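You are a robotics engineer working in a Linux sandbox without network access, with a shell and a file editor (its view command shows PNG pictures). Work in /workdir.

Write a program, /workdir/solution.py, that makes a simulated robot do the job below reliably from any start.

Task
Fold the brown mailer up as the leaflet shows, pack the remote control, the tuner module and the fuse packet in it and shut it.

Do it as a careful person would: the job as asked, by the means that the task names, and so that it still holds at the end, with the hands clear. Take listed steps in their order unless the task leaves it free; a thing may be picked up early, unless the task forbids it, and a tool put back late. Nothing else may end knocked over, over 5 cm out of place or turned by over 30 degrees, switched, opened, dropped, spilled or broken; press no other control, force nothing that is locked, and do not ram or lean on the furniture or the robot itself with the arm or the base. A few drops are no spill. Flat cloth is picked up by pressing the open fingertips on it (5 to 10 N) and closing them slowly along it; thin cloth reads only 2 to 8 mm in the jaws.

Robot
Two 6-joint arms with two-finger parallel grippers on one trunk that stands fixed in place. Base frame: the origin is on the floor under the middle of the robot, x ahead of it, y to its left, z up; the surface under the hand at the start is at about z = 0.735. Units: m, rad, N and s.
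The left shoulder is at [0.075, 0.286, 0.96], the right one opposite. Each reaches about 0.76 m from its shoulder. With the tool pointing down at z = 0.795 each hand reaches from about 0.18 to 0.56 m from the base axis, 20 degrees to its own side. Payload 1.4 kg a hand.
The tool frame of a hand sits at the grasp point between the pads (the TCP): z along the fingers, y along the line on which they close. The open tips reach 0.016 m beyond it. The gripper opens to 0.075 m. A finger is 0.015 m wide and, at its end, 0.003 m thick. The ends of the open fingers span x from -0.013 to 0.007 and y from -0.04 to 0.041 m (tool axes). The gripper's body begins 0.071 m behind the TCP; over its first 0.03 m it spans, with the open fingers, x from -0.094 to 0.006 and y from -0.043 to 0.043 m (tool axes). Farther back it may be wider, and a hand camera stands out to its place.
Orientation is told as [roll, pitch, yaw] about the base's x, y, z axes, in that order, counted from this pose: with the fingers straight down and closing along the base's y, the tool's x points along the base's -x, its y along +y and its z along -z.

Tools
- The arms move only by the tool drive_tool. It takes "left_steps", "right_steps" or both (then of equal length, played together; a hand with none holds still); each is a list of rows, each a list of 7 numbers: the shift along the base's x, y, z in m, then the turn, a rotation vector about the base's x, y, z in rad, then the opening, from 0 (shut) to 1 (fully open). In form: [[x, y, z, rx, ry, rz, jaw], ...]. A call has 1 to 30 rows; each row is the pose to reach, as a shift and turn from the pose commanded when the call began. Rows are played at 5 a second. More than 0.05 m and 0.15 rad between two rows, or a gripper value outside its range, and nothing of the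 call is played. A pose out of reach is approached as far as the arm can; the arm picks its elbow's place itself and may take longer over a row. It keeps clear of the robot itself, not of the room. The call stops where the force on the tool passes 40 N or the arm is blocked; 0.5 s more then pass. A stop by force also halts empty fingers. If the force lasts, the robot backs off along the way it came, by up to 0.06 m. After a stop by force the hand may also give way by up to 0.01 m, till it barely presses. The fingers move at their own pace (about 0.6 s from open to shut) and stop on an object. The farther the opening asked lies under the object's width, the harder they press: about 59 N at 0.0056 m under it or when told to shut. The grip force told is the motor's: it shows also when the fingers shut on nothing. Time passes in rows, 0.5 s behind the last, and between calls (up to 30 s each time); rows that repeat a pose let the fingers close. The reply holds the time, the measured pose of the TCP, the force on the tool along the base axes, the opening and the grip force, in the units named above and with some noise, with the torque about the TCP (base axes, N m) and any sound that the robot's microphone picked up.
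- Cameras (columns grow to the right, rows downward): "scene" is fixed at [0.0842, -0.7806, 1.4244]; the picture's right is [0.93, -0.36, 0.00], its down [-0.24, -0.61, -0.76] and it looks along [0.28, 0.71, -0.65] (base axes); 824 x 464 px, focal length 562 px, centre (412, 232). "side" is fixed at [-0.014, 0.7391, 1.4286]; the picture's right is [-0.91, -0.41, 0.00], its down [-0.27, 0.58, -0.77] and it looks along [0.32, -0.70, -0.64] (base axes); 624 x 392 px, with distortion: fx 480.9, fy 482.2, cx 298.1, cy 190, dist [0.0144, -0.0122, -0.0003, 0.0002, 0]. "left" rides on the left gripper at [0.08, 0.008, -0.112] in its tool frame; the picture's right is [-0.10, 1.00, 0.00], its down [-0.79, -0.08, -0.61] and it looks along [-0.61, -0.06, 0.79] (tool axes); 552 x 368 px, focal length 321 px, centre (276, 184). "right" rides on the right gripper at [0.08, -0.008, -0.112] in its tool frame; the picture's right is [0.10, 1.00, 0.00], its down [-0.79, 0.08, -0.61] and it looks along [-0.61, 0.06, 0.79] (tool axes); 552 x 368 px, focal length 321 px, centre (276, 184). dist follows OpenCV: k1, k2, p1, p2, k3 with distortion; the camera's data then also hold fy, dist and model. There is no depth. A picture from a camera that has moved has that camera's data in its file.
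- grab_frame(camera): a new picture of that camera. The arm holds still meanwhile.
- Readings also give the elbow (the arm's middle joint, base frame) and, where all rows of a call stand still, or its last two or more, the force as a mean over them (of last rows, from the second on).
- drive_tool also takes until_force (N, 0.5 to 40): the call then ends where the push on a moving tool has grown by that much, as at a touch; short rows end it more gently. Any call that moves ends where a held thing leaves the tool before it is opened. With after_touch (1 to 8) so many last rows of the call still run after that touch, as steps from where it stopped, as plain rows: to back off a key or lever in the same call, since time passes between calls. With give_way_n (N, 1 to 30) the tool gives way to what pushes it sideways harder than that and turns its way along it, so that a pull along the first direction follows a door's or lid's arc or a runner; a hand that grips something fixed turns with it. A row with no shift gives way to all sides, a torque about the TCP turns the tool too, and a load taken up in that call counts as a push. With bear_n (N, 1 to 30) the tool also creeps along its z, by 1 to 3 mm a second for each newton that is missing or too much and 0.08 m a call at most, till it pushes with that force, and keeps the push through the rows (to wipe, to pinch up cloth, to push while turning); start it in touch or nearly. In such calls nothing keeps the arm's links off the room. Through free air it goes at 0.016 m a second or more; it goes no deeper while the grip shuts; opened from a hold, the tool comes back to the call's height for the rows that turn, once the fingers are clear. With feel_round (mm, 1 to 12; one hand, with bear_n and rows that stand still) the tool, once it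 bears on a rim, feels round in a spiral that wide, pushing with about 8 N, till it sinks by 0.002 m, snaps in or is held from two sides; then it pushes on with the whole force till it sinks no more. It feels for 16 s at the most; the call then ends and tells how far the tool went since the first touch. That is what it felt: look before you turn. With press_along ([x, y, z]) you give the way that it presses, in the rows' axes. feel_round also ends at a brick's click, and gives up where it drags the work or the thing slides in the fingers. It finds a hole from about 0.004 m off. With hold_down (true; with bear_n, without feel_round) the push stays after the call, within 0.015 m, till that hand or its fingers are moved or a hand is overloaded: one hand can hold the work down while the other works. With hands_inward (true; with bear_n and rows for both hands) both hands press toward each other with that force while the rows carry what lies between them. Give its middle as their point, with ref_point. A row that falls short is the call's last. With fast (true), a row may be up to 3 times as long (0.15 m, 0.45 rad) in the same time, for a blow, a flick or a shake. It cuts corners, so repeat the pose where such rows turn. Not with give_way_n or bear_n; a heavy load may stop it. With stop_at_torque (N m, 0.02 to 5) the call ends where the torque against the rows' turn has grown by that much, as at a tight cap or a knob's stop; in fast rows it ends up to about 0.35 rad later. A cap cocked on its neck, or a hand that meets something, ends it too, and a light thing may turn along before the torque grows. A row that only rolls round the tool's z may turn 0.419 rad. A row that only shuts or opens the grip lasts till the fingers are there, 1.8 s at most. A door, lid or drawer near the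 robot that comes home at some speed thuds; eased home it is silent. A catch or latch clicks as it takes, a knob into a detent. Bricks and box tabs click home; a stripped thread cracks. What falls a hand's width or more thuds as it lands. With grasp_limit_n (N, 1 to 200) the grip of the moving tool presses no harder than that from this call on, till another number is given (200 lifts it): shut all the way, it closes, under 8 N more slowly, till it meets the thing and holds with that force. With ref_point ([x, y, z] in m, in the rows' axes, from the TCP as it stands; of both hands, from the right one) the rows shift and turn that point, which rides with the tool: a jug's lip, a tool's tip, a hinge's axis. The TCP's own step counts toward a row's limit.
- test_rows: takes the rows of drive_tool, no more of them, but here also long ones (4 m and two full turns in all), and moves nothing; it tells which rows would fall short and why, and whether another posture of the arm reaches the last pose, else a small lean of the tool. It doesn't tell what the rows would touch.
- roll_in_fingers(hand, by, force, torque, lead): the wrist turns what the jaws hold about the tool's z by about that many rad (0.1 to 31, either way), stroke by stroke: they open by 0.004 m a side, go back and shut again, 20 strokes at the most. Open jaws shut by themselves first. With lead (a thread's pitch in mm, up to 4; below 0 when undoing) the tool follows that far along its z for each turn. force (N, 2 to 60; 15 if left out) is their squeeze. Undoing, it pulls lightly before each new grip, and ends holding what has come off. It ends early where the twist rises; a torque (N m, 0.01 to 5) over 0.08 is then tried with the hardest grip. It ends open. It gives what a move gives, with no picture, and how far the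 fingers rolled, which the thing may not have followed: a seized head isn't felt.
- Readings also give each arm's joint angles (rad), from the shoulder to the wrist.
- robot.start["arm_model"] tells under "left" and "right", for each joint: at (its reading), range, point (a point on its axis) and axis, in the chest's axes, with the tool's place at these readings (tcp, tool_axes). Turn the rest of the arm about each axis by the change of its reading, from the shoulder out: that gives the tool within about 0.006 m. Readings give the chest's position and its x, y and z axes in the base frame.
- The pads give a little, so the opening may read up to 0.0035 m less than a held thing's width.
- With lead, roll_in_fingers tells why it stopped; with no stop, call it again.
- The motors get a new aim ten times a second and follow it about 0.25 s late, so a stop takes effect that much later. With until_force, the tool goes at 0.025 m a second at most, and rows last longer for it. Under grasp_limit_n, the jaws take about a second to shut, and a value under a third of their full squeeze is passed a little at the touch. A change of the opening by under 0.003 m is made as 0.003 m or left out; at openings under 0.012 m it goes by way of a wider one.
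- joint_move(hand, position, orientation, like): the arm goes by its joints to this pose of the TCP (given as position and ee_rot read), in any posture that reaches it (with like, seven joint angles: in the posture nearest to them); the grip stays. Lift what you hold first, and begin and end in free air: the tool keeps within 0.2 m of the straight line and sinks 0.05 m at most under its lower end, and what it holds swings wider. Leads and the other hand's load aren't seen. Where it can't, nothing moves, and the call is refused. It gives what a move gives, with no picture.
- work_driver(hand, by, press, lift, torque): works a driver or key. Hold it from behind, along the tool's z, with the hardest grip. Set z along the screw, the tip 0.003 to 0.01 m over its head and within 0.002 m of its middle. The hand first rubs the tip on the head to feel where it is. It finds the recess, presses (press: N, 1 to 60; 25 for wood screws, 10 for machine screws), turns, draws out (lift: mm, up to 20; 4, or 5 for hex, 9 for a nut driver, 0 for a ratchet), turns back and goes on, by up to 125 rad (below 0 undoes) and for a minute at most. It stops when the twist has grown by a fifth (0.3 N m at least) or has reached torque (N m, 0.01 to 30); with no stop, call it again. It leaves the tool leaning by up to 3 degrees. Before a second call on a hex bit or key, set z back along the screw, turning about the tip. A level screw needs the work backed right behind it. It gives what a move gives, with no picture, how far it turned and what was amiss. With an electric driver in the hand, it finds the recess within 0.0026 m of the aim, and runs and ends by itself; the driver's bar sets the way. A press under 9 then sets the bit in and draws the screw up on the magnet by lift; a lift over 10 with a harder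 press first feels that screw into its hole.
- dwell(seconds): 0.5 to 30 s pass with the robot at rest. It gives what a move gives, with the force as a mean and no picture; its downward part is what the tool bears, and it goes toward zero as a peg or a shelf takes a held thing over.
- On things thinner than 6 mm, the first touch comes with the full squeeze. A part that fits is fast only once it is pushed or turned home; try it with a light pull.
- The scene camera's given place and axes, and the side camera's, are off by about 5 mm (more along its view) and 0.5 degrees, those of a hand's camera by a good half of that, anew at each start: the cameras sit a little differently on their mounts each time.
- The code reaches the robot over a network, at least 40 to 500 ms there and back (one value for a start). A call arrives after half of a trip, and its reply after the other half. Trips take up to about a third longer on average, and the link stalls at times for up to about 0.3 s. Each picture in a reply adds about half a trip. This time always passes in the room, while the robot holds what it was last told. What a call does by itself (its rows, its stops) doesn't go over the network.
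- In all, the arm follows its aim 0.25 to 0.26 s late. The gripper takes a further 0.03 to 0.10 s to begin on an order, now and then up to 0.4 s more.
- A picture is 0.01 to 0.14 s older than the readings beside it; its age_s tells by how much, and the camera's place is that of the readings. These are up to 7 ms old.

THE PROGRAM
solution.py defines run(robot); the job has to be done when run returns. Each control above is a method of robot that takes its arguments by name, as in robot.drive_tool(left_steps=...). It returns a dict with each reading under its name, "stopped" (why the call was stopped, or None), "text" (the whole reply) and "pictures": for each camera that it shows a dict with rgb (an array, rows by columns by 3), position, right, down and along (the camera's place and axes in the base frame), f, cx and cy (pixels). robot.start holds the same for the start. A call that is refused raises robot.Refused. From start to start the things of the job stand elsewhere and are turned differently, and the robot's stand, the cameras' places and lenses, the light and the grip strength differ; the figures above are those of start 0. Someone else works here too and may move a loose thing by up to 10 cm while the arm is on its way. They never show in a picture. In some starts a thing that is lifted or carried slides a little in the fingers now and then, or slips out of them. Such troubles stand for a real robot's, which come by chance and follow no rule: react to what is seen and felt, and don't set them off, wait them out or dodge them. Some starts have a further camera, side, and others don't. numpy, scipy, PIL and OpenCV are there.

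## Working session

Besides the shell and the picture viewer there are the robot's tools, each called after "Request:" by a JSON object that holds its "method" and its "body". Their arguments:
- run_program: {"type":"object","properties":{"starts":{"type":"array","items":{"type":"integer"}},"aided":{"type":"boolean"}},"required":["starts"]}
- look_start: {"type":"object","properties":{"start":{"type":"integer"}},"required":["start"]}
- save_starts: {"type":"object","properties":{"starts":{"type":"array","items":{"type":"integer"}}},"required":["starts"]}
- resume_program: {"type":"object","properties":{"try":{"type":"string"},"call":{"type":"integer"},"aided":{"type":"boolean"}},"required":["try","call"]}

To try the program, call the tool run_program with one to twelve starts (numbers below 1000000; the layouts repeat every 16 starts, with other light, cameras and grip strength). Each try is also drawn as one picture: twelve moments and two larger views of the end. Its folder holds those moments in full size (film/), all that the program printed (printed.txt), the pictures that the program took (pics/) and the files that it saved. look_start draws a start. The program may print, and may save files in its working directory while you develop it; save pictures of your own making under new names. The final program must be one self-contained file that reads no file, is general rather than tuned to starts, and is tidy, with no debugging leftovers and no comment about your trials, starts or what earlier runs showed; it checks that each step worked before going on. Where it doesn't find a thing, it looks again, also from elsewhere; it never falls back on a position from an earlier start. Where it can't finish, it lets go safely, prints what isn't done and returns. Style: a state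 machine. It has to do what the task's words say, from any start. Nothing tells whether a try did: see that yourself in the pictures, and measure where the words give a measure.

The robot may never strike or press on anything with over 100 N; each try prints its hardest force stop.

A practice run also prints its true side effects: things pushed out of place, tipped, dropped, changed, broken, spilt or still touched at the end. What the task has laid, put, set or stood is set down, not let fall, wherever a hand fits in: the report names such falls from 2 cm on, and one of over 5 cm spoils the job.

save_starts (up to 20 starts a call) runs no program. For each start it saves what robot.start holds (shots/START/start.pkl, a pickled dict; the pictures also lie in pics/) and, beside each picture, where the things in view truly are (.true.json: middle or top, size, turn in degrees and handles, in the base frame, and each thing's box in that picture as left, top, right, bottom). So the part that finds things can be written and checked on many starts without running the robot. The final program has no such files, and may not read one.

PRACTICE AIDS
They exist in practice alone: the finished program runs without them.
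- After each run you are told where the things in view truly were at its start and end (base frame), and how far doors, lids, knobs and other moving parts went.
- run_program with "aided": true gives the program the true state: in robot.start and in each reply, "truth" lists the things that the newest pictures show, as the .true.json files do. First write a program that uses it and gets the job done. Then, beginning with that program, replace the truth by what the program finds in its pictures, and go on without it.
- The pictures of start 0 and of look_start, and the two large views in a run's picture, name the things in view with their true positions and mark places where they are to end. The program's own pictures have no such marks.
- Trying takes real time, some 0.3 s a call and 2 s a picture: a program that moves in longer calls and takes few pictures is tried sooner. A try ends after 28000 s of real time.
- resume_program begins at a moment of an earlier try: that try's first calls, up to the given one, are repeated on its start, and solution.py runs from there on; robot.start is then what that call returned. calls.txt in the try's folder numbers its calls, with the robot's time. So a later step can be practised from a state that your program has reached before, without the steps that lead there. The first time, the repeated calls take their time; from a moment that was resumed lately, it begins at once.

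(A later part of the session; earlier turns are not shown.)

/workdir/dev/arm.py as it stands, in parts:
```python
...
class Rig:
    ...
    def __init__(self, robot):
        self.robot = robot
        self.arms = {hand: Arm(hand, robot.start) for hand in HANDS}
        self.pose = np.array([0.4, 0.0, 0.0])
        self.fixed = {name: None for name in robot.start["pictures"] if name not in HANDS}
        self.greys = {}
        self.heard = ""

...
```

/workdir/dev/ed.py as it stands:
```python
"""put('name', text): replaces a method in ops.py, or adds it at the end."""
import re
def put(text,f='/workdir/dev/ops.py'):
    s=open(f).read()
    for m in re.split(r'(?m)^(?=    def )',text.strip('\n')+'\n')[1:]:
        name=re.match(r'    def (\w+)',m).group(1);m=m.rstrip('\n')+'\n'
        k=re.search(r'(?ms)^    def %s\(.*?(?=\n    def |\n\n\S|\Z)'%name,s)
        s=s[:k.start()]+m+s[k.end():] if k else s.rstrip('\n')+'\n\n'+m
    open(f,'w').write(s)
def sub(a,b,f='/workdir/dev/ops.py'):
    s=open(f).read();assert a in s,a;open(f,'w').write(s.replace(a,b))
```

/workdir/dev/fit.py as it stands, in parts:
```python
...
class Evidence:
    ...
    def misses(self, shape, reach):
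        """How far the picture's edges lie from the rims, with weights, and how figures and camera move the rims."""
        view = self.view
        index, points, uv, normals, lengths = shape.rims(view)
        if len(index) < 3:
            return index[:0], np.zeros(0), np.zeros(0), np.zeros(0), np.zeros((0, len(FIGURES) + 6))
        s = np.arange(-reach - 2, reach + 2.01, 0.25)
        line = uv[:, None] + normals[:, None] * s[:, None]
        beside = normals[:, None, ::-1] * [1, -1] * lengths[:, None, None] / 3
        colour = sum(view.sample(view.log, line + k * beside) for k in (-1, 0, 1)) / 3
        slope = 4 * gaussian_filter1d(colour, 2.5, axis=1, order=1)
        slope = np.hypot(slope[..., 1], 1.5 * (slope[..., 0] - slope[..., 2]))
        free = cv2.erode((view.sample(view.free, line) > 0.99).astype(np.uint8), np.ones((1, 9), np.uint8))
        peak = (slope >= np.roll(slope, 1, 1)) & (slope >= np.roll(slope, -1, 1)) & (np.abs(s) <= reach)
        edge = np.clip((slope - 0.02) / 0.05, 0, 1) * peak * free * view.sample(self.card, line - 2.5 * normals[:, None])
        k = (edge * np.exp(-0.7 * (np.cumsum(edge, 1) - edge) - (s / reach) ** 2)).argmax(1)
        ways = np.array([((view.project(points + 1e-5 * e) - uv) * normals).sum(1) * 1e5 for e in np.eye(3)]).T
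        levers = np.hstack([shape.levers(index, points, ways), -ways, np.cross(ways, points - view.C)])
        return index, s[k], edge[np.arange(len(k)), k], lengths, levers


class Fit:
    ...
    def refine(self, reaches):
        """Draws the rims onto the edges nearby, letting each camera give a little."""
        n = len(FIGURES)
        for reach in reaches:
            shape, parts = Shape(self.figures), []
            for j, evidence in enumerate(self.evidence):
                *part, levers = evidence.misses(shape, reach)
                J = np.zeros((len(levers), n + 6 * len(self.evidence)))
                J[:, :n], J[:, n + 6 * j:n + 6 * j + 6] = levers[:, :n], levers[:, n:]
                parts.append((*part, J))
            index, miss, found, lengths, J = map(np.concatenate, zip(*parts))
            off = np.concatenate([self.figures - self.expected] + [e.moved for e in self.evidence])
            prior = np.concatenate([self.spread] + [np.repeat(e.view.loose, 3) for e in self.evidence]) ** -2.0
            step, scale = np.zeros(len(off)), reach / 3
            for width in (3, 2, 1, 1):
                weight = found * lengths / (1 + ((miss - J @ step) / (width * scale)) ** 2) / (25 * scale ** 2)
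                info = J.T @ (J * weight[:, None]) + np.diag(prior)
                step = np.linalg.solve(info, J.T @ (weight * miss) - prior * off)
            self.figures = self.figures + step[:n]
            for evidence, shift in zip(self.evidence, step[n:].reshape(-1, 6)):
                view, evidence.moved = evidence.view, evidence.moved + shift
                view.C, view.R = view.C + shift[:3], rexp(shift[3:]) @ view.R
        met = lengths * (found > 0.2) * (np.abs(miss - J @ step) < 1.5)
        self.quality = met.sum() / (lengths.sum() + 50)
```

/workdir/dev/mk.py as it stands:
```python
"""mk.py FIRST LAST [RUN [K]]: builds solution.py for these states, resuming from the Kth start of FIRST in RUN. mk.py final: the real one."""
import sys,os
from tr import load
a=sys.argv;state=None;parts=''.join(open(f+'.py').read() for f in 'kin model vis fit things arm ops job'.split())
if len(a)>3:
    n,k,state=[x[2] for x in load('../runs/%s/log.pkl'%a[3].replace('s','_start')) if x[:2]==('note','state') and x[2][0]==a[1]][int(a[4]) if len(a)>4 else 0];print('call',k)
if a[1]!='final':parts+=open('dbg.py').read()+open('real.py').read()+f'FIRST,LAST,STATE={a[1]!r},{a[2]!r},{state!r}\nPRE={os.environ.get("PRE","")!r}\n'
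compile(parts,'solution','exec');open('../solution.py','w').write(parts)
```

```bash
cd /workdir/dev && python3 - <<'EOF'
from ed import *
D='/workdir/dev/'
sub('return index[:0], np.zeros(0)','return np.zeros(0)',D+'fit.py')
sub('return index, s[k], edge','return s[k], edge',D+'fit.py')
sub('index, miss, found, lengths, J = map','miss, found, lengths, J = map',D+'fit.py')
sub('self.pose = np.array([0.4, 0.0, 0.0])','self.pose = np.zeros(3)',D+'arm.py')
EOF
python3 dry.py 2 5 | tail -20; python3 mk.py measure shut
```

```text
('centre', 'arms') {2: 1}
('crease_flap', 'limit J4') {3: 1}
('crease_wings', 'limit J6') {2: 1, 14: 1}
('lock_side', 'arms') {2: 4, 5: 2, 11: 5}
('park', 'arms') {2: 1}
('pry', 'arms') {1: 2, 2: 12, 3: 7, 6: 1, 11: 1, 15: 1}
('pry', 'body') {0: 4, 1: 1, 4: 10, 6: 2, 11: 3, 13: 1}
('release', 'arms') {2: 3, 5: 1, 11: 2, 15: 1}
('roll_side', 'arms') {2: 1}
```

Request:
{"method": "run_program", "body": {"starts": [64,65,66,67,68,69,70,71,73,74,77,78], "aided": true}}

```text
start 64: the program ran to its end; ended at 742 s after 338 calls; force stops 0; side effects: none; picture: runs/038_start64/film.png
truly, at the start (base frame, m): brown mailer middle [0.317, -0.02, 0.747], turned -90.0 degrees; remote control middle [0.418, 0.393, 0.754], turned 67.0 degrees; brown mailer inside top [0.321, -0.02, 0.749], turned -90.0 degrees; tuner module middle [0.506, -0.393, 0.754], turned 96.0 degrees; fuse packet middle [0.272, -0.408, 0.754], turned -114.0 degrees; brown mailer right inner wall middle [0.317, -0.231, 0.747], turned to -0.0 degrees (shut 90.0, open 0.0); brown mailer right wall top middle [0.317, -0.193, 0.747], turned to -0.0 degrees (shut 90.0, open 0.0); brown mailer right outer wall middle [0.317, -0.154, 0.747], turned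 to 0.0 degrees (shut 90.0, open 0.0); brown mailer right back ear middle [0.408, -0.14, 0.747], turned to 0.0 degrees (shut 90.0, open 0.0); brown mailer right front ear middle [0.226, -0.14, 0.747], turned to -0.0 degrees (shut 90.0, open 0.0); brown mailer left front ear middle [0.226, 0.1, 0.747], turned to -0.0 degrees (shut 90.0, open 0.0); brown mailer left outer wall middle [0.317, 0.114, 0.747], turned to 0.0 degrees (shut 90.0, open 0.0); brown mailer right lid wing middle [0.499, -0.134, 0.747], turned to 0.0 degrees (shut 90.0, open 0.0); brown mailer left wall top middle [0.317, 0.153, 0.747], turned to -0.0 degrees (shut 90.0, open 0.0); brown mailer front wall middle [0.225, -0.02, 0.747], turned to 0.0 degrees (shut 90.0, open 0.0); brown mailer left inner wall middle [0.317, 0.191, 0.747], turned to -0.0 degrees (shut 90.0, open 0.0)
truly, at the end (base frame, m): brown mailer middle [0.393, -0.006, 0.747], turned -89.0 degrees; brown mailer right wall top middle [0.394, -0.101, 0.819], turned to 89.6 degrees (shut 90.0, open 0.0); brown mailer left wall top middle [0.391, 0.089, 0.819], turned to 88.4 degrees (shut 90.0, open 0.0); brown mailer right outer wall middle [0.394, -0.104, 0.783], turned to 89.6 degrees (shut 90.0, open 0.0); brown mailer left outer wall middle [0.391, 0.093, 0.783], turned to 89.6 degrees (shut 90.0, open 0.0); brown mailer right lid wing middle [0.396, -0.092, 0.79], turned to 92.7 degrees (shut 90.0, open 0.0); brown mailer right inner wall middle [0.394, -0.097, 0.784], turned to 89.8 degrees (shut 90.0, open 0.0); brown mailer left lid wing middle [0.393, 0.081, 0.79], turned to 91.1 degrees (shut 90.0, open 0.0); brown mailer left inner wall middle [0.391, 0.085, 0.784], turned to 91.0 degrees (shut 90.0, open 0.0);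 brown mailer lid middle [0.393, -0.006, 0.816], turned to 91.2 degrees (shut 90.0, open 0.0); brown mailer front wall middle [0.336, -0.007, 0.783], turned to 89.3 degrees (shut 90.0, open 0.0); black work board middle [0.397, -0.02, 0.74], turned -90.0 degrees; brown mailer back wall middle [0.449, -0.005, 0.783], turned to 91.1 degrees (shut 90.0, open 0.0)
truly, parts that move: brown mailer right inner wall turns from 90 (shut) to 0 (open) degrees: -0 at the start, -0 to 123.1 on the way, 89.8 at the end; brown mailer right wall top turns from 90 (shut) to 0 (open) degrees: -0 at the start, -0.1 to 91.6 on the way, 89.6 at the end; brown mailer right outer wall turns from 90 (shut) to 0 (open) degrees: 0 at the start, 0 to 90.4 on the way, 89.6 at the end; brown mailer right back ear turns from 90 (shut) to 0 (open) degrees: 0 at the start, 0 to 172 on the way, 89.5 at the end; brown mailer right front ear turns from 90 (shut) to 0 (open) degrees: -0 at the start, -1.1 to 165.4 on the way, 89.5 at the end; brown mailer left front ear turns from 90 (shut) to 0 (open) degrees: -0 at the start, -1.1 to 172 on the way, 89.5 at the end; brown mailer left outer wall turns from 90 (shut) to 0 (open) degrees: 0 at the start, -0.1 to 90.4 on the way, 89.6 at the end; brown mailer right lid wing turns from 90 (shut) to 0 (open) degrees: 0 at the start, -1 to 160.6 on the way, 92.7 at the end

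start 65: the program ran to its end; ended at 673 s after 365 calls; force stops 0; side effects: none; picture: runs/038_start65/film.png
truly, at the start (base frame, m): brown mailer middle [0.409, -0.105, 0.747], turned -90.0 degrees; remote control middle [0.395, 0.272, 0.754], turned 8.0 degrees; brown mailer inside top [0.413, -0.105, 0.749], turned -90.0 degrees; tuner module middle [0.574, -0.333, 0.754], turned -23.0 degrees; fuse packet middle [0.409, -0.456, 0.754], turned 109.0 degrees; brown mailer left front ear middle [0.319, 0.016, 0.747], turned to -0.0 degrees (shut 90.0, open 0.0); brown mailer front wall middle [0.317, -0.104, 0.747], turned to 0.0 degrees (shut 90.0, open 0.0); brown mailer left outer wall middle [0.409, 0.029, 0.747], turned to 0.0 degrees (shut 90.0, open 0.0); brown mailer left wall top middle [0.409, 0.068, 0.747], turned to -0.0 degrees (shut 90.0, open 0.0); brown mailer right front ear middle [0.318, -0.224, 0.747], turned to -0.0 degrees (shut 90.0, open 0.0); brown mailer right inner wall middle [0.408, -0.316, 0.747], turned to -0.0 degrees (shut 90.0, open 0.0); brown mailer left inner wall middle [0.41, 0.106, 0.747], turned to -0.0 degrees (shut 90.0, open 0.0); brown mailer right wall top middle [0.408, -0.278, 0.747], turned to -0.0 degrees (shut 90.0, open 0.0); brown mailer right outer wall middle [0.408, -0.239, 0.747], turned to 0.0 degrees (shut 90.0, open 0.0); brown mailer left back ear middle [0.5, 0.015, 0.747], turned to 0.0 degrees (shut 90.0, open 0.0); brown mailer right back ear middle [0.499, -0.225, 0.747], turned to 0.0 degrees (shut 90.0, open 0.0)
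truly, at the end (base frame, m): brown mailer middle [0.39, -0.02, 0.747], turned -88.0 degrees; brown mailer right wall top middle [0.394, -0.115, 0.819], turned to 89.5 degrees (shut 90.0, open 0.0); brown mailer left wall top middle [0.386, 0.075, 0.819], turned to 88.3 degrees (shut 90.0, open 0.0); brown mailer right outer wall middle [0.394, -0.118, 0.783], turned to 89.6 degrees (shut 90.0, open 0.0); brown mailer right lid wing middle [0.395, -0.106, 0.79], turned to 90.9 degrees (shut 90.0, open 0.0); brown mailer right inner wall middle [0.393, -0.111, 0.784], turned to 89.9 degrees (shut 90.0, open 0.0); brown mailer left outer wall middle [0.386, 0.079, 0.783], turned to 89.6 degrees (shut 90.0, open 0.0); brown mailer left inner wall middle [0.386, 0.072, 0.784], turned to 91.1 degrees (shut 90.0, open 0.0); brown mailer lid middle [0.39, -0.02, 0.816], turned to 91.3 degrees (shut 90.0, open 0.0); brown mailer front wall middle [0.333, -0.022, 0.783], turned to 89.3 degrees (shut 90.0, open 0.0); black work board middle [0.489, -0.105, 0.74], turned -90.0 degrees; brown mailer back wall middle [0.446, -0.017, 0.783], turned to 91.1 degrees (shut 90.0, open 0.0)
truly, parts that move: brown mailer left front ear turns from 90 (shut) to 0 (open) degrees: -0 at the start, -2.3 to 172 on the way, 89.5 at the end; brown mailer front wall turns from 90 (shut) to 0 (open) degrees: 0 at the start, 0 to 135.8 on the way, 89.3 at the end; brown mailer left outer wall turns from 90 (shut) to 0 (open) degrees: 0 at the start, -0.1 to 90.4 on the way, 89.6 at the end; brown mailer left wall top turns from 90 (shut) to 0 (open) degrees: -0 at the start, -0.1 to 90.6 on the way, 88.3 at the end; brown mailer right front ear turns from 90 (shut) to 0 (open) degrees: -0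 at the start, -2.3 to 172 on the way, 89.5 at the end; brown mailer right inner wall turns from 90 (shut) to 0 (open) degrees: -0 at the start, -0 to 125.2 on the way, 89.9 at the end; brown mailer left inner wall turns from 90 (shut) to 0 (open) degrees: -0 at the start, -0 to 124.2 on the way, 91.1 at the end; brown mailer right wall top turns from 90 (shut) to 0 (open) degrees: -0 at the start, -0.1 to 91.7 on the way, 89.5 at the end

start 66: the program ran to its end; ended at 634 s after 354 calls; force stops 0; side effects: none; picture: runs/038_start66/film.png
truly, at the start (base frame, m): brown mailer middle [0.41, -0.087, 0.747], turned -89.0 degrees; remote control middle [0.469, 0.34, 0.754], turned -163.0 degrees; brown mailer inside top [0.414, -0.087, 0.749], turned -89.0 degrees; tuner module middle [0.599, -0.318, 0.754], turned 122.0 degrees; fuse packet middle [0.389, -0.507, 0.754], turned 56.0 degrees; brown mailer right front ear middle [0.321, -0.208, 0.747], turned to -0.0 degrees (shut 90.0, open 0.0); brown mailer left front ear middle [0.318, 0.032, 0.747], turned to -0.0 degrees (shut 90.0, open 0.0); brown mailer right wall top middle [0.412, -0.26, 0.747], turned to -0.0 degrees (shut 90.0, open 0.0); brown mailer right inner wall middle [0.413, -0.298, 0.747], turned to -0.0 degrees (shut 90.0, open 0.0); brown mailer right outer wall middle [0.412, -0.221, 0.747], turned to 0.0 degrees (shut 90.0, open 0.0); brown mailer front wall middle [0.318, -0.088, 0.747], turned to 0.0 degrees (shut 90.0, open 0.0); brown mailer left outer wall middle [0.409, 0.047, 0.747], turned to 0.0 degrees (shut 90.0, open 0.0); brown mailer left wall top middle [0.408, 0.086, 0.747], turned to -0.0 degrees (shut 90.0, open 0.0); brown mailer left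 inner wall middle [0.408, 0.124, 0.747], turned to -0.0 degrees (shut 90.0, open 0.0); brown mailer right back ear middle [0.502, -0.206, 0.747], turned to 0.0 degrees (shut 90.0, open 0.0); brown mailer left back ear middle [0.499, 0.034, 0.747], turned to 0.0 degrees (shut 90.0, open 0.0)
truly, at the end (base frame, m): brown mailer middle [0.393, -0.034, 0.747], turned -89.0 degrees; brown mailer right wall top middle [0.395, -0.129, 0.819], turned to 90.3 degrees (shut 90.0, open 0.0); brown mailer left wall top middle [0.391, 0.061, 0.819], turned to 88.7 degrees (shut 90.0, open 0.0); brown mailer right outer wall middle [0.395, -0.133, 0.783], turned to 89.6 degrees (shut 90.0, open 0.0); brown mailer left outer wall middle [0.391, 0.064, 0.783], turned to 89.6 degrees (shut 90.0, open 0.0); brown mailer right lid wing middle [0.397, -0.12, 0.79], turned to 91.6 degrees (shut 90.0, open 0.0); brown mailer right inner wall middle [0.395, -0.125, 0.784], turned to 89.1 degrees (shut 90.0, open 0.0); brown mailer left lid wing middle [0.393, 0.053, 0.79], turned to 89.9 degrees (shut 90.0, open 0.0); brown mailer left inner wall middle [0.391, 0.057, 0.784], turned to 90.7 degrees (shut 90.0, open 0.0); brown mailer lid middle [0.393, -0.034, 0.816], turned to 91.3 degrees (shut 90.0, open 0.0); brown mailer front wall middle [0.336, -0.035, 0.783], turned to 89.3 degrees (shut 90.0, open 0.0); brown mailer back wall middle [0.449, -0.033, 0.783], turned to 91.1 degrees (shut 90.0, open 0.0); black work board middle [0.49, -0.086, 0.74], turned -89.0 degrees
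truly, parts that move: brown mailer right front ear turns from 90 (shut) to 0 (open) degrees: -0 at the start, -1.2 to 172 on the way, 89.5 at the end; brown mailer left front ear turns from 90 (shut) to 0 (open) degrees: -0 at the start, -1.2 to 172 on the way, 89.5 at the end; brown mailer right wall top turns from 90 (shut) to 0 (open) degrees: -0 at the start, -0 to 92.7 on the way, 90.3 at the end; brown mailer right inner wall turns from 90 (shut) to 0 (open) degrees: -0 at the start, -0 to 123.7 on the way, 89.1 at the end; brown mailer right outer wall turns from 90 (shut) to 0 (open) degrees: 0 at the start, 0 to 90.4 on the way, 89.6 at the end; brown mailer front wall turns from 90 (shut) to 0 (open) degrees: 0 at the start, 0 to 134.9 on the way, 89.3 at the end; brown mailer left outer wall turns from 90 (shut) to 0 (open) degrees: 0 at the start, -0.1 to 90.4 on the way, 89.6 at the end; brown mailer left wall top turns from 90 (shut) to 0 (open) degrees: -0 at the start, -0 to 90.1 on the way, 88.7 at the end

start 67: the program ran to its end; ended at 760 s after 371 calls; force stops 0; side effects: none; picture: runs/038_start67/film.png
truly, at the start (base frame, m): brown mailer middle [0.362, 0.1, 0.747], turned -90.0 degrees; remote control middle [0.403, 0.491, 0.754], turned 94.0 degrees; brown mailer inside top [0.366, 0.1, 0.749], turned -90.0 degrees; tuner module middle [0.561, -0.256, 0.754], turned 95.0 degrees; fuse packet middle [0.282, -0.236, 0.754], turned 47.0 degrees; brown mailer right front ear middle [0.271, -0.02, 0.747], turned to -0.0 degrees (shut 90.0, open 0.0); brown mailer left outer wall middle [0.362, 0.234, 0.747], turned to 0.0 degrees (shut 90.0, open 0.0); brown mailer left wall top middle [0.362, 0.273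, 0.747], turned to -0.0 degrees (shut 90.0, open 0.0); brown mailer left inner wall middle [0.362, 0.311, 0.747], turned to -0.0 degrees (shut 90.0, open 0.0); brown mailer left back ear middle [0.453, 0.221, 0.747], turned to 0.0 degrees (shut 90.0, open 0.0); brown mailer right outer wall middle [0.362, -0.034, 0.747], turned to 0.0 degrees (shut 90.0, open 0.0); brown mailer right wall top middle [0.362, -0.073, 0.747], turned to -0.0 degrees (shut 90.0, open 0.0); brown mailer left front ear middle [0.271, 0.22, 0.747], turned to -0.0 degrees (shut 90.0, open 0.0); brown mailer right inner wall middle [0.362, -0.111, 0.747], turned to -0.0 degrees (shut 90.0, open 0.0); brown mailer front wall middle [0.27, 0.1, 0.747], turned to 0.0 degrees (shut 90.0, open 0.0); brown mailer back wall middle [0.454, 0.1, 0.747], turned to -0.0 degrees (shut 90.0, open 0.0)
truly, at the end (base frame, m): brown mailer middle [0.395, 0.042, 0.747], turned -90.0 degrees; brown mailer left wall top middle [0.395, 0.137, 0.819], turned to 88.9 degrees (shut 90.0, open 0.0); brown mailer right wall top middle [0.395, -0.053, 0.819], turned to 88.5 degrees (shut 90.0, open 0.0); brown mailer left outer wall middle [0.395, 0.14, 0.783], turned to 89.6 degrees (shut 90.0, open 0.0); brown mailer right outer wall middle [0.395, -0.057, 0.783], turned to 89.6 degrees (shut 90.0, open 0.0); brown mailer left lid wing middle [0.397, 0.129, 0.79], turned to 90.3 degrees (shut 90.0, open 0.0); brown mailer left inner wall middle [0.395, 0.133, 0.784], turned to 90.5 degrees (shut 90.0, open 0.0); brown mailer right lid wing middle [0.397, -0.044, 0.79], turned to 91.5 degrees (shut 90.0, open 0.0); brown mailer right inner wall middle [0.395, -0.05, 0.784], turned to 91.0 degrees (shut 90.0,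 open 0.0); brown mailer lid middle [0.395, 0.042, 0.816], turned to 91.1 degrees (shut 90.0, open 0.0); brown mailer front wall middle [0.338, 0.042, 0.783], turned to 89.3 degrees (shut 90.0, open 0.0); black work board middle [0.443, 0.1, 0.74], turned -90.0 degrees; brown mailer back wall middle [0.451, 0.042, 0.783], turned to 91.1 degrees (shut 90.0, open 0.0)
truly, parts that move: brown mailer right front ear turns from 90 (shut) to 0 (open) degrees: -0 at the start, -1.6 to 171.9 on the way, 89.5 at the end; brown mailer left outer wall turns from 90 (shut) to 0 (open) degrees: 0 at the start, 0 to 90.4 on the way, 89.6 at the end; brown mailer left wall top turns from 90 (shut) to 0 (open) degrees: -0 at the start, -0 to 91.5 on the way, 88.9 at the end; brown mailer left inner wall turns from 90 (shut) to 0 (open) degrees: -0 at the start, -0 to 124.2 on the way, 90.5 at the end; brown mailer left back ear turns from 90 (shut) to 0 (open) degrees: 0 at the start, 0 to 172 on the way, 89.5 at the end; brown mailer right outer wall turns from 90 (shut) to 0 (open) degrees: 0 at the start, -0.1 to 90.4 on the way, 89.6 at the end; brown mailer right wall top turns from 90 (shut) to 0 (open) degrees: -0 at the start, -0 to 89.9 on the way, 88.5 at the end; brown mailer left front ear turns from 90 (shut) to 0 (open) degrees: -0 at the start, -1.6 to 172 on the way, 89.5 at the end

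start 68: the program ran to its end; ended at 546 s after 331 calls; force stops 0; side effects: none; picture: runs/038_start68/film.png
truly, at the start (base frame, m): brown mailer middle [0.317, -0.02, 0.747], turned -90.0 degrees; remote control middle [0.407, 0.367, 0.754], turned -4.0 degrees; brown mailer inside top [0.321, -0.02, 0.749], turned -90.0 degrees; tuner module middle [0.477, -0.262, 0.754], turned 171.0 degrees; fuse packet middle [0.402, -0.429, 0.754], turned 85.0 degrees; brown mailer right wall top middle [0.317, -0.193, 0.747], turned to -0.0 degrees (shut 90.0, open 0.0); brown mailer right inner wall middle [0.317, -0.231, 0.747], turned to -0.0 degrees (shut 90.0, open 0.0); brown mailer right outer wall middle [0.317, -0.154, 0.747], turned to 0.0 degrees (shut 90.0, open 0.0); brown mailer right back ear middle [0.408, -0.14, 0.747], turned to 0.0 degrees (shut 90.0, open 0.0); brown mailer right front ear middle [0.226, -0.14, 0.747], turned to -0.0 degrees (shut 90.0, open 0.0); brown mailer left front ear middle [0.226, 0.1, 0.747], turned to -0.0 degrees (shut 90.0, open 0.0); brown mailer left outer wall middle [0.317, 0.114, 0.747], turned to 0.0 degrees (shut 90.0, open 0.0); brown mailer left wall top middle [0.317, 0.153, 0.747], turned to -0.0 degrees (shut 90.0, open 0.0); brown mailer front wall middle [0.225, -0.02, 0.747], turned to 0.0 degrees (shut 90.0, open 0.0); brown mailer left inner wall middle [0.317, 0.191, 0.747], turned to -0.0 degrees (shut 90.0, open 0.0); brown mailer right lid wing middle [0.499, -0.134, 0.747], turned to 0.0 degrees (shut 90.0, open 0.0)
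truly, at the end (base frame, m): brown mailer middle [0.429, -0.013, 0.747], turned -91.0 degrees; brown mailer right wall top middle [0.427, -0.109, 0.819], turned to 88.5 degrees (shut 90.0, open 0.0); brown mailer left wall top middle [0.43, 0.082, 0.819], turned to 88.6 degrees (shut 90.0, open 0.0); brown mailer right outer wall middle [0.427, -0.112, 0.783], turned to 89.6 degrees (shut 90.0, open 0.0); brown mailer right lid wing middle [0.429, -0.1, 0.79], turned to 91.5 degrees (shut 90.0, open 0.0); brown mailer right inner wall middle [0.427, -0.105, 0.784], turned to 90.9 degrees (shut 90.0, open 0.0); brown mailer left outer wall middle [0.431, 0.085, 0.783], turned to 89.6 degrees (shut 90.0, open 0.0); brown mailer left lid wing middle [0.432, 0.073, 0.79], turned to 90.3 degrees (shut 90.0, open 0.0); brown mailer left inner wall middle [0.43, 0.078, 0.784], turned to 90.9 degrees (shut 90.0, open 0.0); brown mailer lid middle [0.429, -0.013, 0.816], turned to 91.3 degrees (shut 90.0, open 0.0); brown mailer front wall middle [0.372, -0.012, 0.783], turned to 89.3 degrees (shut 90.0, open 0.0); brown mailer back wall middle [0.485, -0.014, 0.783], turned to 91.1 degrees (shut 90.0, open 0.0); black work board middle [0.397, -0.02, 0.74], turned -90.0 degrees
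truly, parts that move: brown mailer right wall top turns from 90 (shut) to 0 (open) degrees: -0 at the start, -0.1 to 90.9 on the way, 88.5 at the end; brown mailer right inner wall turns from 90 (shut) to 0 (open) degrees: -0 at the start, -0 to 123.6 on the way, 90.9 at the end; brown mailer right outer wall turns from 90 (shut) to 0 (open) degrees: 0 at the start, 0 to 90.4 on the way, 89.6 at the end; brown mailer right back ear turns from 90 (shut) to 0 (open) degrees: 0 at the start, 0 to 172 on the way, 89.5 at the end; brown mailer right front ear turns from 90 (shut) to 0 (open) degrees: -0 at the start, -2 to 172 on the way, 89.5 at the end; brown mailer left front ear turns from 90 (shut) to 0 (open) degrees: -0 at the start, -2 to 172 on the way, 89.5 at the end; brown mailer left outer wall turns from 90 (shut) to 0 (open) degrees: 0 at the start, 0 to 90.4 on the way, 89.6 at the end; brown mailer left wall top turns from 90 (shut) to 0 (open) degrees: -0 at the start, -0.1 to 89.9 on the way, 88.6 at the end

start 69: the program ran to its end; ended at 686 s after 336 calls; force stops 0; side effects: none; picture: runs/038_start69/film.png
truly, at the start (base frame, m): brown mailer middle [0.417, -0.02, 0.747], turned -90.0 degrees; remote control middle [0.424, 0.367, 0.754], turned -68.0 degrees; brown mailer inside top [0.421, -0.02, 0.749], turned -90.0 degrees; tuner module middle [0.599, -0.338, 0.754], turned 10.0 degrees; fuse packet middle [0.553, -0.439, 0.754], turned 62.0 degrees; brown mailer left inner wall middle [0.417, 0.191, 0.747], turned to -0.0 degrees (shut 90.0, open 0.0); brown mailer left wall top middle [0.417, 0.153, 0.747], turned to -0.0 degrees (shut 90.0, open 0.0); brown mailer left front ear middle [0.326, 0.1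, 0.747], turned to -0.0 degrees (shut 90.0, open 0.0); brown mailer left outer wall middle [0.417, 0.114, 0.747], turned to 0.0 degrees (shut 90.0, open 0.0); brown mailer right inner wall middle [0.417, -0.231, 0.747], turned to -0.0 degrees (shut 90.0, open 0.0); brown mailer left back ear middle [0.508, 0.1, 0.747], turned to 0.0 degrees (shut 90.0, open 0.0); brown mailer right wall top middle [0.417, -0.193, 0.747], turned to -0.0 degrees (shut 90.0, open 0.0)
truly, at the end (base frame, m): brown mailer middle [0.398, 0.012, 0.747], turned -88.0 degrees; brown mailer right wall top middle [0.402, -0.083, 0.819], turned to 89.7 degrees (shut 90.0, open 0.0); brown mailer left wall top middle [0.394, 0.107, 0.819], turned to 88.6 degrees (shut 90.0, open 0.0); brown mailer right outer wall middle [0.402, -0.086, 0.783], turned to 89.6 degrees (shut 90.0, open 0.0); brown mailer left outer wall middle [0.394, 0.11, 0.783], turned to 89.6 degrees (shut 90.0, open 0.0); brown mailer right lid wing middle [0.403, -0.074, 0.79], turned to 91.0 degrees (shut 90.0, open 0.0); brown mailer right inner wall middle [0.402, -0.079, 0.784], turned to 89.7 degrees (shut 90.0, open 0.0); brown mailer left lid wing middle [0.396, 0.098, 0.79], turned to 91.3 degrees (shut 90.0, open 0.0); brown mailer left inner wall middle [0.394, 0.103, 0.784], turned to 90.8 degrees (shut 90.0, open 0.0); brown mailer lid middle [0.398, 0.012, 0.816], turned to 91.3 degrees (shut 90.0, open 0.0); brown mailer front wall middle [0.341, 0.01, 0.783], turned to 89.3 degrees (shut 90.0, open 0.0); brown mailer tuck flap middle [0.344, 0.01, 0.782], turned to 88.3 degrees (shut 90.0, open 0.0); brown mailer back wall middle [0.454, 0.014, 0.783], turned to 91.1 degrees (shut 90.0, open 0.0); black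 work board middle [0.497, -0.02, 0.74], turned -90.0 degrees
truly, parts that move: brown mailer left inner wall turns from 90 (shut) to 0 (open) degrees: -0 at the start, -0 to 123.7 on the way, 90.8 at the end; brown mailer left wall top turns from 90 (shut) to 0 (open) degrees: -0 at the start, -0.1 to 90.6 on the way, 88.6 at the end; brown mailer left front ear turns from 90 (shut) to 0 (open) degrees: -0 at the start, -1.1 to 172 on the way, 89.5 at the end; brown mailer left outer wall turns from 90 (shut) to 0 (open) degrees: 0 at the start, 0 to 90.4 on the way, 89.6 at the end; brown mailer right inner wall turns from 90 (shut) to 0 (open) degrees: -0 at the start, -0 to 122.9 on the way, 89.7 at the end; brown mailer left back ear turns from 90 (shut) to 0 (open) degrees: 0 at the start, 0 to 172 on the way, 89.5 at the end; brown mailer right wall top turns from 90 (shut) to 0 (open) degrees: -0 at the start, -0 to 91.2 on the way, 89.7 at the end; brown mailer right outer wall turns from 90 (shut) to 0 (open) degrees: 0 at the start, -0.1 to 90.4 on the way, 89.6 at the end

start 70: the program ran to its end; ended at 655 s after 337 calls; force stops 0; side effects: none; picture: runs/038_start70/film.png
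truly, at the start (base frame, m): brown mailer middle [0.31, -0.045, 0.747], turned -91.0 degrees; remote control middle [0.323, 0.356, 0.754], turned -44.0 degrees; brown mailer inside top [0.314, -0.045, 0.749], turned -91.0 degrees; tuner module middle [0.469, -0.282, 0.754], turned -169.0 degrees; fuse packet middle [0.266, -0.371, 0.754], turned -103.0 degrees; brown mailer right wall top middle [0.307, -0.218, 0.747], turned to -0.0 degrees (shut 90.0, open 0.0); brown mailer left outer wall middle [0.312, 0.089, 0.747], turned to 0.0 degrees (shut 90.0, open 0.0); brown mailer right outer wall middle [0.308, -0.179, 0.747], turned to 0.0 degrees (shut 90.0, open 0.0); brown mailer left front ear middle [0.221, 0.077, 0.747], turned to -0.0 degrees (shut 90.0, open 0.0); brown mailer right inner wall middle [0.307, -0.256, 0.747], turned to -0.0 degrees (shut 90.0, open 0.0); brown mailer right back ear middle [0.399, -0.167, 0.747], turned to 0.0 degrees (shut 90.0, open 0.0); brown mailer left wall top middle [0.313, 0.128, 0.747], turned to -0.0 degrees (shut 90.0, open 0.0); brown mailer front wall middle [0.218, -0.044, 0.747], turned to 0.0 degrees (shut 90.0, open 0.0); brown mailer left back ear middle [0.402, 0.074, 0.747], turned to 0.0 degrees (shut 90.0, open 0.0); brown mailer left inner wall middle [0.313, 0.166, 0.747], turned to -0.0 degrees (shut 90.0, open 0.0); brown mailer right front ear middle [0.217, -0.164, 0.747], turned to -0.0 degrees (shut 90.0, open 0.0)
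truly, at the end (base frame, m): brown mailer middle [0.417, -0.007, 0.747], turned -93.0 degrees; brown mailer right wall top middle [0.412, -0.102, 0.819], turned to 89.8 degrees (shut 90.0, open 0.0); brown mailer left wall top middle [0.422, 0.088, 0.819], turned to 89.4 degrees (shut 90.0, open 0.0); brown mailer right outer wall middle [0.412, -0.106, 0.783], turned to 89.6 degrees (shut 90.0, open 0.0); brown mailer right inner wall middle [0.412, -0.099, 0.784], turned to 89.7 degrees (shut 90.0, open 0.0); brown mailer left outer wall middle [0.422, 0.091, 0.783], turned to 89.6 degrees (shut 90.0, open 0.0); brown mailer left lid wing middle [0.423, 0.079, 0.79], turned to 90.6 degrees (shut 90.0, open 0.0); brown mailer left inner wall middle [0.422, 0.084, 0.784], turned to 90.1 degrees (shut 90.0, open 0.0); brown mailer lid middle [0.417, -0.007, 0.816], turned to 91.3 degrees (shut 90.0, open 0.0); black work board middle [0.39, -0.046, 0.74], turned -91.0 degrees; brown mailer front wall middle [0.36, -0.005, 0.783], turned to 89.3 degrees (shut 90.0, open 0.0); brown mailer back wall middle [0.473, -0.01, 0.783], turned to 91.1 degrees (shut 90.0, open 0.0)
truly, parts that move: brown mailer right wall top turns from 90 (shut) to 0 (open) degrees: -0 at the start, -0.1 to 91.6 on the way, 89.8 at the end; brown mailer left outer wall turns from 90 (shut) to 0 (open) degrees: 0 at the start, 0 to 90.4 on the way, 89.6 at the end; brown mailer right outer wall turns from 90 (shut) to 0 (open) degrees: 0 at the start, -0.2 to 90.4 on the way, 89.6 at the end; brown mailer left front ear turns from 90 (shut) to 0 (open) degrees: -0 at the start, -4.6 to 172 on the way, 89.5 at the end; brown mailer right inner wall turns from 90 (shut) to 0 (open) degrees: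 -0 at the start, -0 to 124.3 on the way, 89.7 at the end; brown mailer right back ear turns from 90 (shut) to 0 (open) degrees: 0 at the start, 0 to 172 on the way, 89.5 at the end; brown mailer left wall top turns from 90 (shut) to 0 (open) degrees: -0 at the start, -0 to 91.2 on the way, 89.4 at the end; brown mailer front wall turns from 90 (shut) to 0 (open) degrees: 0 at the start, 0 to 137.3 on the way, 89.3 at the end

start 71: the program ran to its end; ended at 584 s after 334 calls; force stops 0; side effects: none; picture: runs/038_start71/film.png
truly, at the start (base frame, m): brown mailer middle [0.412, -0.028, 0.747], turned -90.0 degrees; remote control middle [0.399, 0.334, 0.754], turned 65.0 degrees; brown mailer inside top [0.416, -0.028, 0.749], turned -90.0 degrees; tuner module middle [0.544, -0.389, 0.754], turned 32.0 degrees; fuse packet middle [0.38, -0.353, 0.754], turned -96.0 degrees; brown mailer left front ear middle [0.321, 0.092, 0.747], turned to -0.0 degrees (shut 90.0, open 0.0); brown mailer front wall middle [0.32, -0.028, 0.747], turned to 0.0 degrees (shut 90.0, open 0.0); brown mailer left outer wall middle [0.412, 0.106, 0.747], turned to 0.0 degrees (shut 90.0, open 0.0); brown mailer left wall top middle [0.412, 0.145, 0.747], turned to -0.0 degrees (shut 90.0, open 0.0); brown mailer left inner wall middle [0.412, 0.184, 0.747], turned to -0.0 degrees (shut 90.0, open 0.0); brown mailer right front ear middle [0.322, -0.148, 0.747], turned to -0.0 degrees (shut 90.0, open 0.0); brown mailer left back ear middle [0.503, 0.093, 0.747], turned to 0.0 degrees (shut 90.0, open 0.0); black work board middle [0.492, -0.027, 0.74], turned -90.0 degrees; brown mailer back wall middle [0.504, -0.027, 0.747], turned to -0.0 degrees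 (shut 90.0, open 0.0); brown mailer right outer wall middle [0.412, -0.162, 0.747], turned to 0.0 degrees (shut 90.0, open 0.0); brown mailer right wall top middle [0.412, -0.2, 0.747], turned to -0.0 degrees (shut 90.0, open 0.0)
truly, at the end (base frame, m): brown mailer middle [0.408, 0.001, 0.747], turned -89.0 degrees; brown mailer right wall top middle [0.409, -0.094, 0.819], turned to 89.7 degrees (shut 90.0, open 0.0); brown mailer left wall top middle [0.407, 0.096, 0.819], turned to 88.4 degrees (shut 90.0, open 0.0); brown mailer right outer wall middle [0.409, -0.097, 0.783], turned to 89.6 degrees (shut 90.0, open 0.0); brown mailer right lid wing middle [0.411, -0.086, 0.79], turned to 90.1 degrees (shut 90.0, open 0.0); brown mailer right inner wall middle [0.409, -0.09, 0.784], turned to 89.8 degrees (shut 90.0, open 0.0); brown mailer left outer wall middle [0.407, 0.1, 0.783], turned to 89.6 degrees (shut 90.0, open 0.0); brown mailer left lid wing middle [0.409, 0.088, 0.79], turned to 90.3 degrees (shut 90.0, open 0.0); brown mailer left inner wall middle [0.407, 0.092, 0.784], turned to 91.0 degrees (shut 90.0, open 0.0); brown mailer lid middle [0.409, 0.001, 0.816], turned to 91.3 degrees (shut 90.0, open 0.0); brown mailer front wall middle [0.351, 0.001, 0.783], turned to 89.3 degrees (shut 90.0, open 0.0); brown mailer back wall middle [0.464, 0.002, 0.783], turned to 91.1 degrees (shut 90.0, open 0.0); black work board middle [0.492, -0.027, 0.74], turned -90.0 degrees
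truly, parts that move: brown mailer left front ear turns from 90 (shut) to 0 (open) degrees: -0 at the start, -3.1 to 172 on the way, 89.5 at the end; brown mailer front wall turns from 90 (shut) to 0 (open) degrees: 0 at the start, 0 to 136.4 on the way, 89.3 at the end; brown mailer left outer wall turns from 90 (shut) to 0 (open) degrees: 0 at the start, 0 to 90.4 on the way, 89.6 at the end; brown mailer left wall top turns from 90 (shut) to 0 (open) degrees: -0 at the start, -0 to 90.5 on the way, 88.4 at the end; brown mailer left inner wall turns from 90 (shut) to 0 (open) degrees: -0 at the start, -0 to 122.9 on the way, 91 at the end; brown mailer right front ear turns from 90 (shut) to 0 (open) degrees: -0 at the start, -3.1 to 172 on the way, 89.5 at the end; brown mailer left back ear turns from 90 (shut) to 0 (open) degrees: 0 at the start, 0 to 168.2 on the way, 89.5 at the end; brown mailer back wall turns from 90 (shut) to 0 (open) degrees: -0 at the start, -0.2 to 91.1 on the way, 91.1 at the end

start 73: the program ran to its end; ended at 593 s after 364 calls; force stops 0; side effects: none; picture: runs/038_start73/film.png
truly, at the start (base frame, m): brown mailer middle [0.417, -0.02, 0.747], turned -90.0 degrees; remote control middle [0.446, 0.368, 0.754], turned -163.0 degrees; brown mailer inside top [0.421, -0.02, 0.749], turned -90.0 degrees; tuner module middle [0.62, -0.247, 0.754], turned -112.0 degrees; fuse packet middle [0.543, -0.434, 0.754], turned 12.0 degrees; brown mailer right front ear middle [0.326, -0.14, 0.747], turned to -0.0 degrees (shut 90.0, open 0.0); brown mailer left front ear middle [0.326, 0.1, 0.747], turned to -0.0 degrees (shut 90.0, open 0.0); brown mailer right wall top middle [0.417, -0.193, 0.747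], turned to -0.0 degrees (shut 90.0, open 0.0); brown mailer right inner wall middle [0.417, -0.231, 0.747], turned to -0.0 degrees (shut 90.0, open 0.0); brown mailer right outer wall middle [0.417, -0.154, 0.747], turned to 0.0 degrees (shut 90.0, open 0.0); brown mailer front wall middle [0.325, -0.02, 0.747], turned to 0.0 degrees (shut 90.0, open 0.0); brown mailer left outer wall middle [0.417, 0.114, 0.747], turned to 0.0 degrees (shut 90.0, open 0.0); brown mailer left wall top middle [0.417, 0.153, 0.747], turned to -0.0 degrees (shut 90.0, open 0.0); brown mailer right back ear middle [0.508, -0.14, 0.747], turned to 0.0 degrees (shut 90.0, open 0.0); brown mailer left inner wall middle [0.417, 0.191, 0.747], turned to -0.0 degrees (shut 90.0, open 0.0); black work board middle [0.497, -0.02, 0.74], turned -90.0 degrees
truly, at the end (base frame, m): brown mailer middle [0.413, -0.001, 0.747], turned -88.0 degrees; brown mailer right wall top middle [0.416, -0.096, 0.819], turned to 90.1 degrees (shut 90.0, open 0.0); brown mailer left wall top middle [0.41, 0.094, 0.819], turned to 89.2 degrees (shut 90.0, open 0.0); brown mailer right outer wall middle [0.416, -0.1, 0.783], turned to 89.6 degrees (shut 90.0, open 0.0); brown mailer right lid wing middle [0.418, -0.088, 0.79], turned to 91.0 degrees (shut 90.0, open 0.0); brown mailer right inner wall middle [0.416, -0.093, 0.784], turned to 89.3 degrees (shut 90.0, open 0.0); brown mailer left outer wall middle [0.41, 0.097, 0.783], turned to 89.6 degrees (shut 90.0, open 0.0); brown mailer left lid wing middle [0.412, 0.086, 0.79], turned to 89.3 degrees (shut 90.0, open 0.0); brown mailer left inner wall middle [0.41, 0.09, 0.784], turned to 90.3 degrees (shut 90.0, open 0.0); brown mailer lid middle [0.413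, -0.001, 0.816], turned to 91.3 degrees (shut 90.0, open 0.0); brown mailer front wall middle [0.356, -0.003, 0.783], turned to 89.3 degrees (shut 90.0, open 0.0); brown mailer back wall middle [0.469, 0.0, 0.783], turned to 91.1 degrees (shut 90.0, open 0.0); black work board middle [0.497, -0.02, 0.74], turned -90.0 degrees
truly, parts that move: brown mailer right front ear turns from 90 (shut) to 0 (open) degrees: -0 at the start, -1.2 to 172 on the way, 89.5 at the end; brown mailer left front ear turns from 90 (shut) to 0 (open) degrees: -0 at the start, -1.2 to 172 on the way, 89.5 at the end; brown mailer right wall top turns from 90 (shut) to 0 (open) degrees: -0 at the start, -0 to 91.7 on the way, 90.1 at the end; brown mailer right inner wall turns from 90 (shut) to 0 (open) degrees: -0 at the start, -0 to 123.9 on the way, 89.3 at the end; brown mailer right outer wall turns from 90 (shut) to 0 (open) degrees: 0 at the start, 0 to 90.4 on the way, 89.6 at the end; brown mailer front wall turns from 90 (shut) to 0 (open) degrees: 0 at the start, 0 to 134.5 on the way, 89.3 at the end; brown mailer left outer wall turns from 90 (shut) to 0 (open) degrees: 0 at the start, -0.1 to 90.4 on the way, 89.6 at the end; brown mailer left wall top turns from 90 (shut) to 0 (open) degrees: -0 at the start, -0 to 90.2 on the way, 89.2 at the end

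start 74: the program ran to its end; ended at 309 s after 181 calls; force stops 0; side effects: none; picture: runs/038_start74/film.png
truly, at the start (base frame, m): brown mailer middle [0.461, -0.034, 0.747], turned -90.0 degrees; remote control middle [0.477, 0.343, 0.754], turned 27.0 degrees; brown mailer inside top [0.465, -0.034, 0.749], turned -90.0 degrees; tuner module middle [0.625, -0.382, 0.754], turned 97.0 degrees; fuse packet middle [0.419, -0.42, 0.754], turned -88.0 degrees; brown mailer left front ear middle [0.37, 0.086, 0.747], turned to -0.0 degrees (shut 90.0, open 0.0); brown mailer front wall middle [0.369, -0.034, 0.747], turned to 0.0 degrees (shut 90.0, open 0.0); brown mailer right front ear middle [0.37, -0.154, 0.747], turned to -0.0 degrees (shut 90.0, open 0.0); brown mailer left outer wall middle [0.461, 0.1, 0.747], turned to 0.0 degrees (shut 90.0, open 0.0); brown mailer left wall top middle [0.461, 0.139, 0.747], turned to -0.0 degrees (shut 90.0, open 0.0); brown mailer right outer wall middle [0.461, -0.168, 0.747], turned to 0.0 degrees (shut 90.0, open 0.0); brown mailer right wall top middle [0.461, -0.207, 0.747], turned to -0.0 degrees (shut 90.0, open 0.0); brown mailer right inner wall middle [0.461, -0.245, 0.747], turned to -0.0 degrees (shut 90.0, open 0.0); brown mailer left inner wall middle [0.461, 0.177, 0.747], turned to -0.0 degrees (shut 90.0, open 0.0); brown mailer left back ear middle [0.551, 0.086, 0.747], turned to 0.0 degrees (shut 90.0, open 0.0); black work board middle [0.541, -0.034, 0.74], turned -90.0 degrees
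truly, at the end (base frame, m): brown mailer middle [0.376, -0.034, 0.747], turned -91.0 degrees; remote control middle [0.477, 0.343, 0.754], turned 27.0 degrees; brown mailer inside top [0.38, -0.034, 0.749], turned -91.0 degrees; tuner module middle [0.625, -0.382, 0.754], turned 97.0 degrees; fuse packet middle [0.42, -0.42, 0.754], turned -88.0 degrees; brown mailer left front ear middle [0.318, 0.088, 0.781], turned to -0.8 degrees (shut 90.0, open 0.0); brown mailer right front ear middle [0.312, -0.152, 0.781], turned to -0.8 degrees (shut 90.0, open 0.0); brown mailer left inner wall middle [0.381, 0.174, 0.762], turned to 23.1 degrees (shut 90.0, open 0.0); brown mailer right inner wall middle [0.371, -0.24, 0.765], turned to 24.6 degrees (shut 90.0, open 0.0); brown mailer left wall top middle [0.38, 0.139, 0.748], turned to 1.8 degrees (shut 90.0, open 0.0); brown mailer right wall top middle [0.372, -0.206, 0.748], turned to 3.7 degrees (shut 90.0, open 0.0); brown mailer left outer wall middle [0.379, 0.1, 0.747], turned to 0.0 degrees (shut 90.0, open 0.0); brown mailer right outer wall middle [0.373, -0.167, 0.748], turned to 0.0 degrees (shut 90.0, open 0.0); brown mailer left back ear middle [0.469, 0.058, 0.773], turned to 92.7 degrees (shut 90.0, open 0.0); brown mailer right back ear middle [0.464, -0.13, 0.773], turned to 91.4 degrees (shut 90.0, open 0.0); brown mailer front wall middle [0.315, -0.032, 0.782], turned to 82.7 degrees (shut 90.0, open 0.0)
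truly, parts that move: brown mailer left front ear turns from 90 (shut) to 0 (open) degrees: -0 at the start, -9.5 to -0 on the way, -0.8 at the end; brown mailer front wall turns from 90 (shut) to 0 (open) degrees: 0 at the start, 0 to 139.7 on the way, 82.7 at the end; brown mailer right front ear turns from 90 (shut) to 0 (open) degrees: -0 at the start, -9.5 to -0 on the way, -0.8 at the end; brown mailer left outer wall turns from 90 (shut) to 0 (open) degrees: 0 at the start, 0 to 0.1 on the way, 0 at the end; brown mailer left wall top turns from 90 (shut) to 0 (open) degrees: -0 at the start, -0.1 to 14 on the way, 1.8 at the end; brown mailer right outer wall turns from 90 (shut) to 0 (open) degrees: 0 at the start, 0 to 0.1 on the way, 0 at the end; brown mailer right wall top turns from 90 (shut) to 0 (open) degrees: -0 at the start, -0.1 to 15.1 on the way, 3.7 at the end; brown mailer right inner wall turns from 90 (shut) to 0 (open) degrees: -0 at the start, -0 to 24.8 on the way, 24.6 at the end

start 77: the program ran to its end; ended at 554 s after 332 calls; force stops 0; side effects: none; picture: runs/038_start77/film.png
truly, at the start (base frame, m): brown mailer middle [0.361, -0.002, 0.747], turned -91.0 degrees; remote control middle [0.435, 0.416, 0.754], turned -142.0 degrees; brown mailer inside top [0.365, -0.002, 0.749], turned -91.0 degrees; tuner module middle [0.471, -0.368, 0.754], turned 106.0 degrees; fuse packet middle [0.304, -0.357, 0.754], turned 150.0 degrees; brown mailer right inner wall middle [0.359, -0.214, 0.747], turned to -0.0 degrees (shut 90.0, open 0.0); brown mailer left front ear middle [0.272, 0.119, 0.747], turned to -0.0 degrees (shut 90.0, open 0.0); brown mailer left outer wall middle [0.362, 0.132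, 0.747], turned to 0.0 degrees (shut 90.0, open 0.0); brown mailer right wall top middle [0.359, -0.175, 0.747], turned to -0.0 degrees (shut 90.0, open 0.0); brown mailer left wall top middle [0.363, 0.17, 0.747], turned to -0.0 degrees (shut 90.0, open 0.0); brown mailer front wall middle [0.269, -0.001, 0.747], turned to 0.0 degrees (shut 90.0, open 0.0); brown mailer left inner wall middle [0.363, 0.209, 0.747], turned to -0.0 degrees (shut 90.0, open 0.0); brown mailer right outer wall middle [0.359, -0.136, 0.747], turned to 0.0 degrees (shut 90.0, open 0.0); brown mailer left back ear middle [0.453, 0.117, 0.747], turned to 0.0 degrees (shut 90.0, open 0.0); brown mailer right front ear middle [0.269, -0.122, 0.747], turned to -0.0 degrees (shut 90.0, open 0.0); brown mailer right back ear middle [0.45, -0.124, 0.747], turned to 0.0 degrees (shut 90.0, open 0.0)
truly, at the end (base frame, m): brown mailer middle [0.398, -0.004, 0.747], turned -91.0 degrees; brown mailer left wall top middle [0.4, 0.091, 0.819], turned to 90.2 degrees (shut 90.0, open 0.0); brown mailer right wall top middle [0.396, -0.099, 0.819], turned to 88.2 degrees (shut 90.0, open 0.0); brown mailer left outer wall middle [0.4, 0.095, 0.783], turned to 89.6 degrees (shut 90.0, open 0.0); brown mailer right outer wall middle [0.396, -0.102, 0.783], turned to 89.6 degrees (shut 90.0, open 0.0); brown mailer left lid wing middle [0.401, 0.082, 0.79], turned to 91.7 degrees (shut 90.0, open 0.0); brown mailer left inner wall middle [0.4, 0.087, 0.784], turned to 89.2 degrees (shut 90.0, open 0.0); brown mailer right lid wing middle [0.398, -0.091, 0.79], turned to 89.2 degrees (shut 90.0, open 0.0); brown mailer right inner wall middle [0.397, -0.095, 0.784], turned to 91.2 degrees (shut 90.0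, open 0.0); brown mailer lid middle [0.398, -0.004, 0.816], turned to 91.3 degrees (shut 90.0, open 0.0); brown mailer front wall middle [0.341, -0.003, 0.783], turned to 89.3 degrees (shut 90.0, open 0.0); brown mailer back wall middle [0.454, -0.005, 0.783], turned to 91.1 degrees (shut 90.0, open 0.0); black work board middle [0.441, -0.003, 0.74], turned -91.0 degrees
truly, parts that move: brown mailer right inner wall turns from 90 (shut) to 0 (open) degrees: -0 at the start, -0 to 122.6 on the way, 91.2 at the end; brown mailer left front ear turns from 90 (shut) to 0 (open) degrees: -0 at the start, -1.2 to 172 on the way, 89.5 at the end; brown mailer left outer wall turns from 90 (shut) to 0 (open) degrees: 0 at the start, 0 to 90.4 on the way, 89.6 at the end; brown mailer right wall top turns from 90 (shut) to 0 (open) degrees: -0 at the start, -0 to 89.1 on the way, 88.2 at the end; brown mailer left wall top turns from 90 (shut) to 0 (open) degrees: -0 at the start, -0 to 91.2 on the way, 90.2 at the end; brown mailer front wall turns from 90 (shut) to 0 (open) degrees: 0 at the start, 0 to 132.8 on the way, 89.3 at the end; brown mailer left inner wall turns from 90 (shut) to 0 (open) degrees: -0 at the start, -0 to 123.2 on the way, 89.2 at the end; brown mailer right outer wall turns from 90 (shut) to 0 (open) degrees: 0 at the start, 0 to 90.3 on the way, 89.6 at the end

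start 78: the program ran to its end; ended at 539 s after 316 calls; force stops 0; side effects: none; picture: runs/038_start78/film.png
truly, at the start (base frame, m): brown mailer middle [0.367, -0.07, 0.747], turned -90.0 degrees; remote control middle [0.37, 0.34, 0.754], turned 83.0 degrees; brown mailer inside top [0.371, -0.07, 0.749], turned -90.0 degrees; tuner module middle [0.579, -0.333, 0.754], turned -142.0 degrees; fuse packet middle [0.45, -0.409, 0.754], turned -147.0 degrees; brown mailer left front ear middle [0.276, 0.05, 0.747], turned to -0.0 degrees (shut 90.0, open 0.0); brown mailer left outer wall middle [0.367, 0.064, 0.747], turned to 0.0 degrees (shut 90.0, open 0.0); brown mailer front wall middle [0.275, -0.07, 0.747], turned to 0.0 degrees (shut 90.0, open 0.0); brown mailer left wall top middle [0.367, 0.103, 0.747], turned to -0.0 degrees (shut 90.0, open 0.0); brown mailer left inner wall middle [0.367, 0.141, 0.747], turned to -0.0 degrees (shut 90.0, open 0.0); brown mailer left back ear middle [0.458, 0.05, 0.747], turned to 0.0 degrees (shut 90.0, open 0.0); black work board middle [0.447, -0.07, 0.74], turned -90.0 degrees; brown mailer back wall middle [0.459, -0.07, 0.747], turned to -0.0 degrees (shut 90.0, open 0.0); brown mailer right front ear middle [0.276, -0.19, 0.747], turned to -0.0 degrees (shut 90.0, open 0.0); brown mailer right outer wall middle [0.367, -0.204, 0.747], turned to 0.0 degrees (shut 90.0, open 0.0); brown mailer left lid wing middle [0.549, 0.043, 0.747], turned to 0.0 degrees (shut 90.0, open 0.0)
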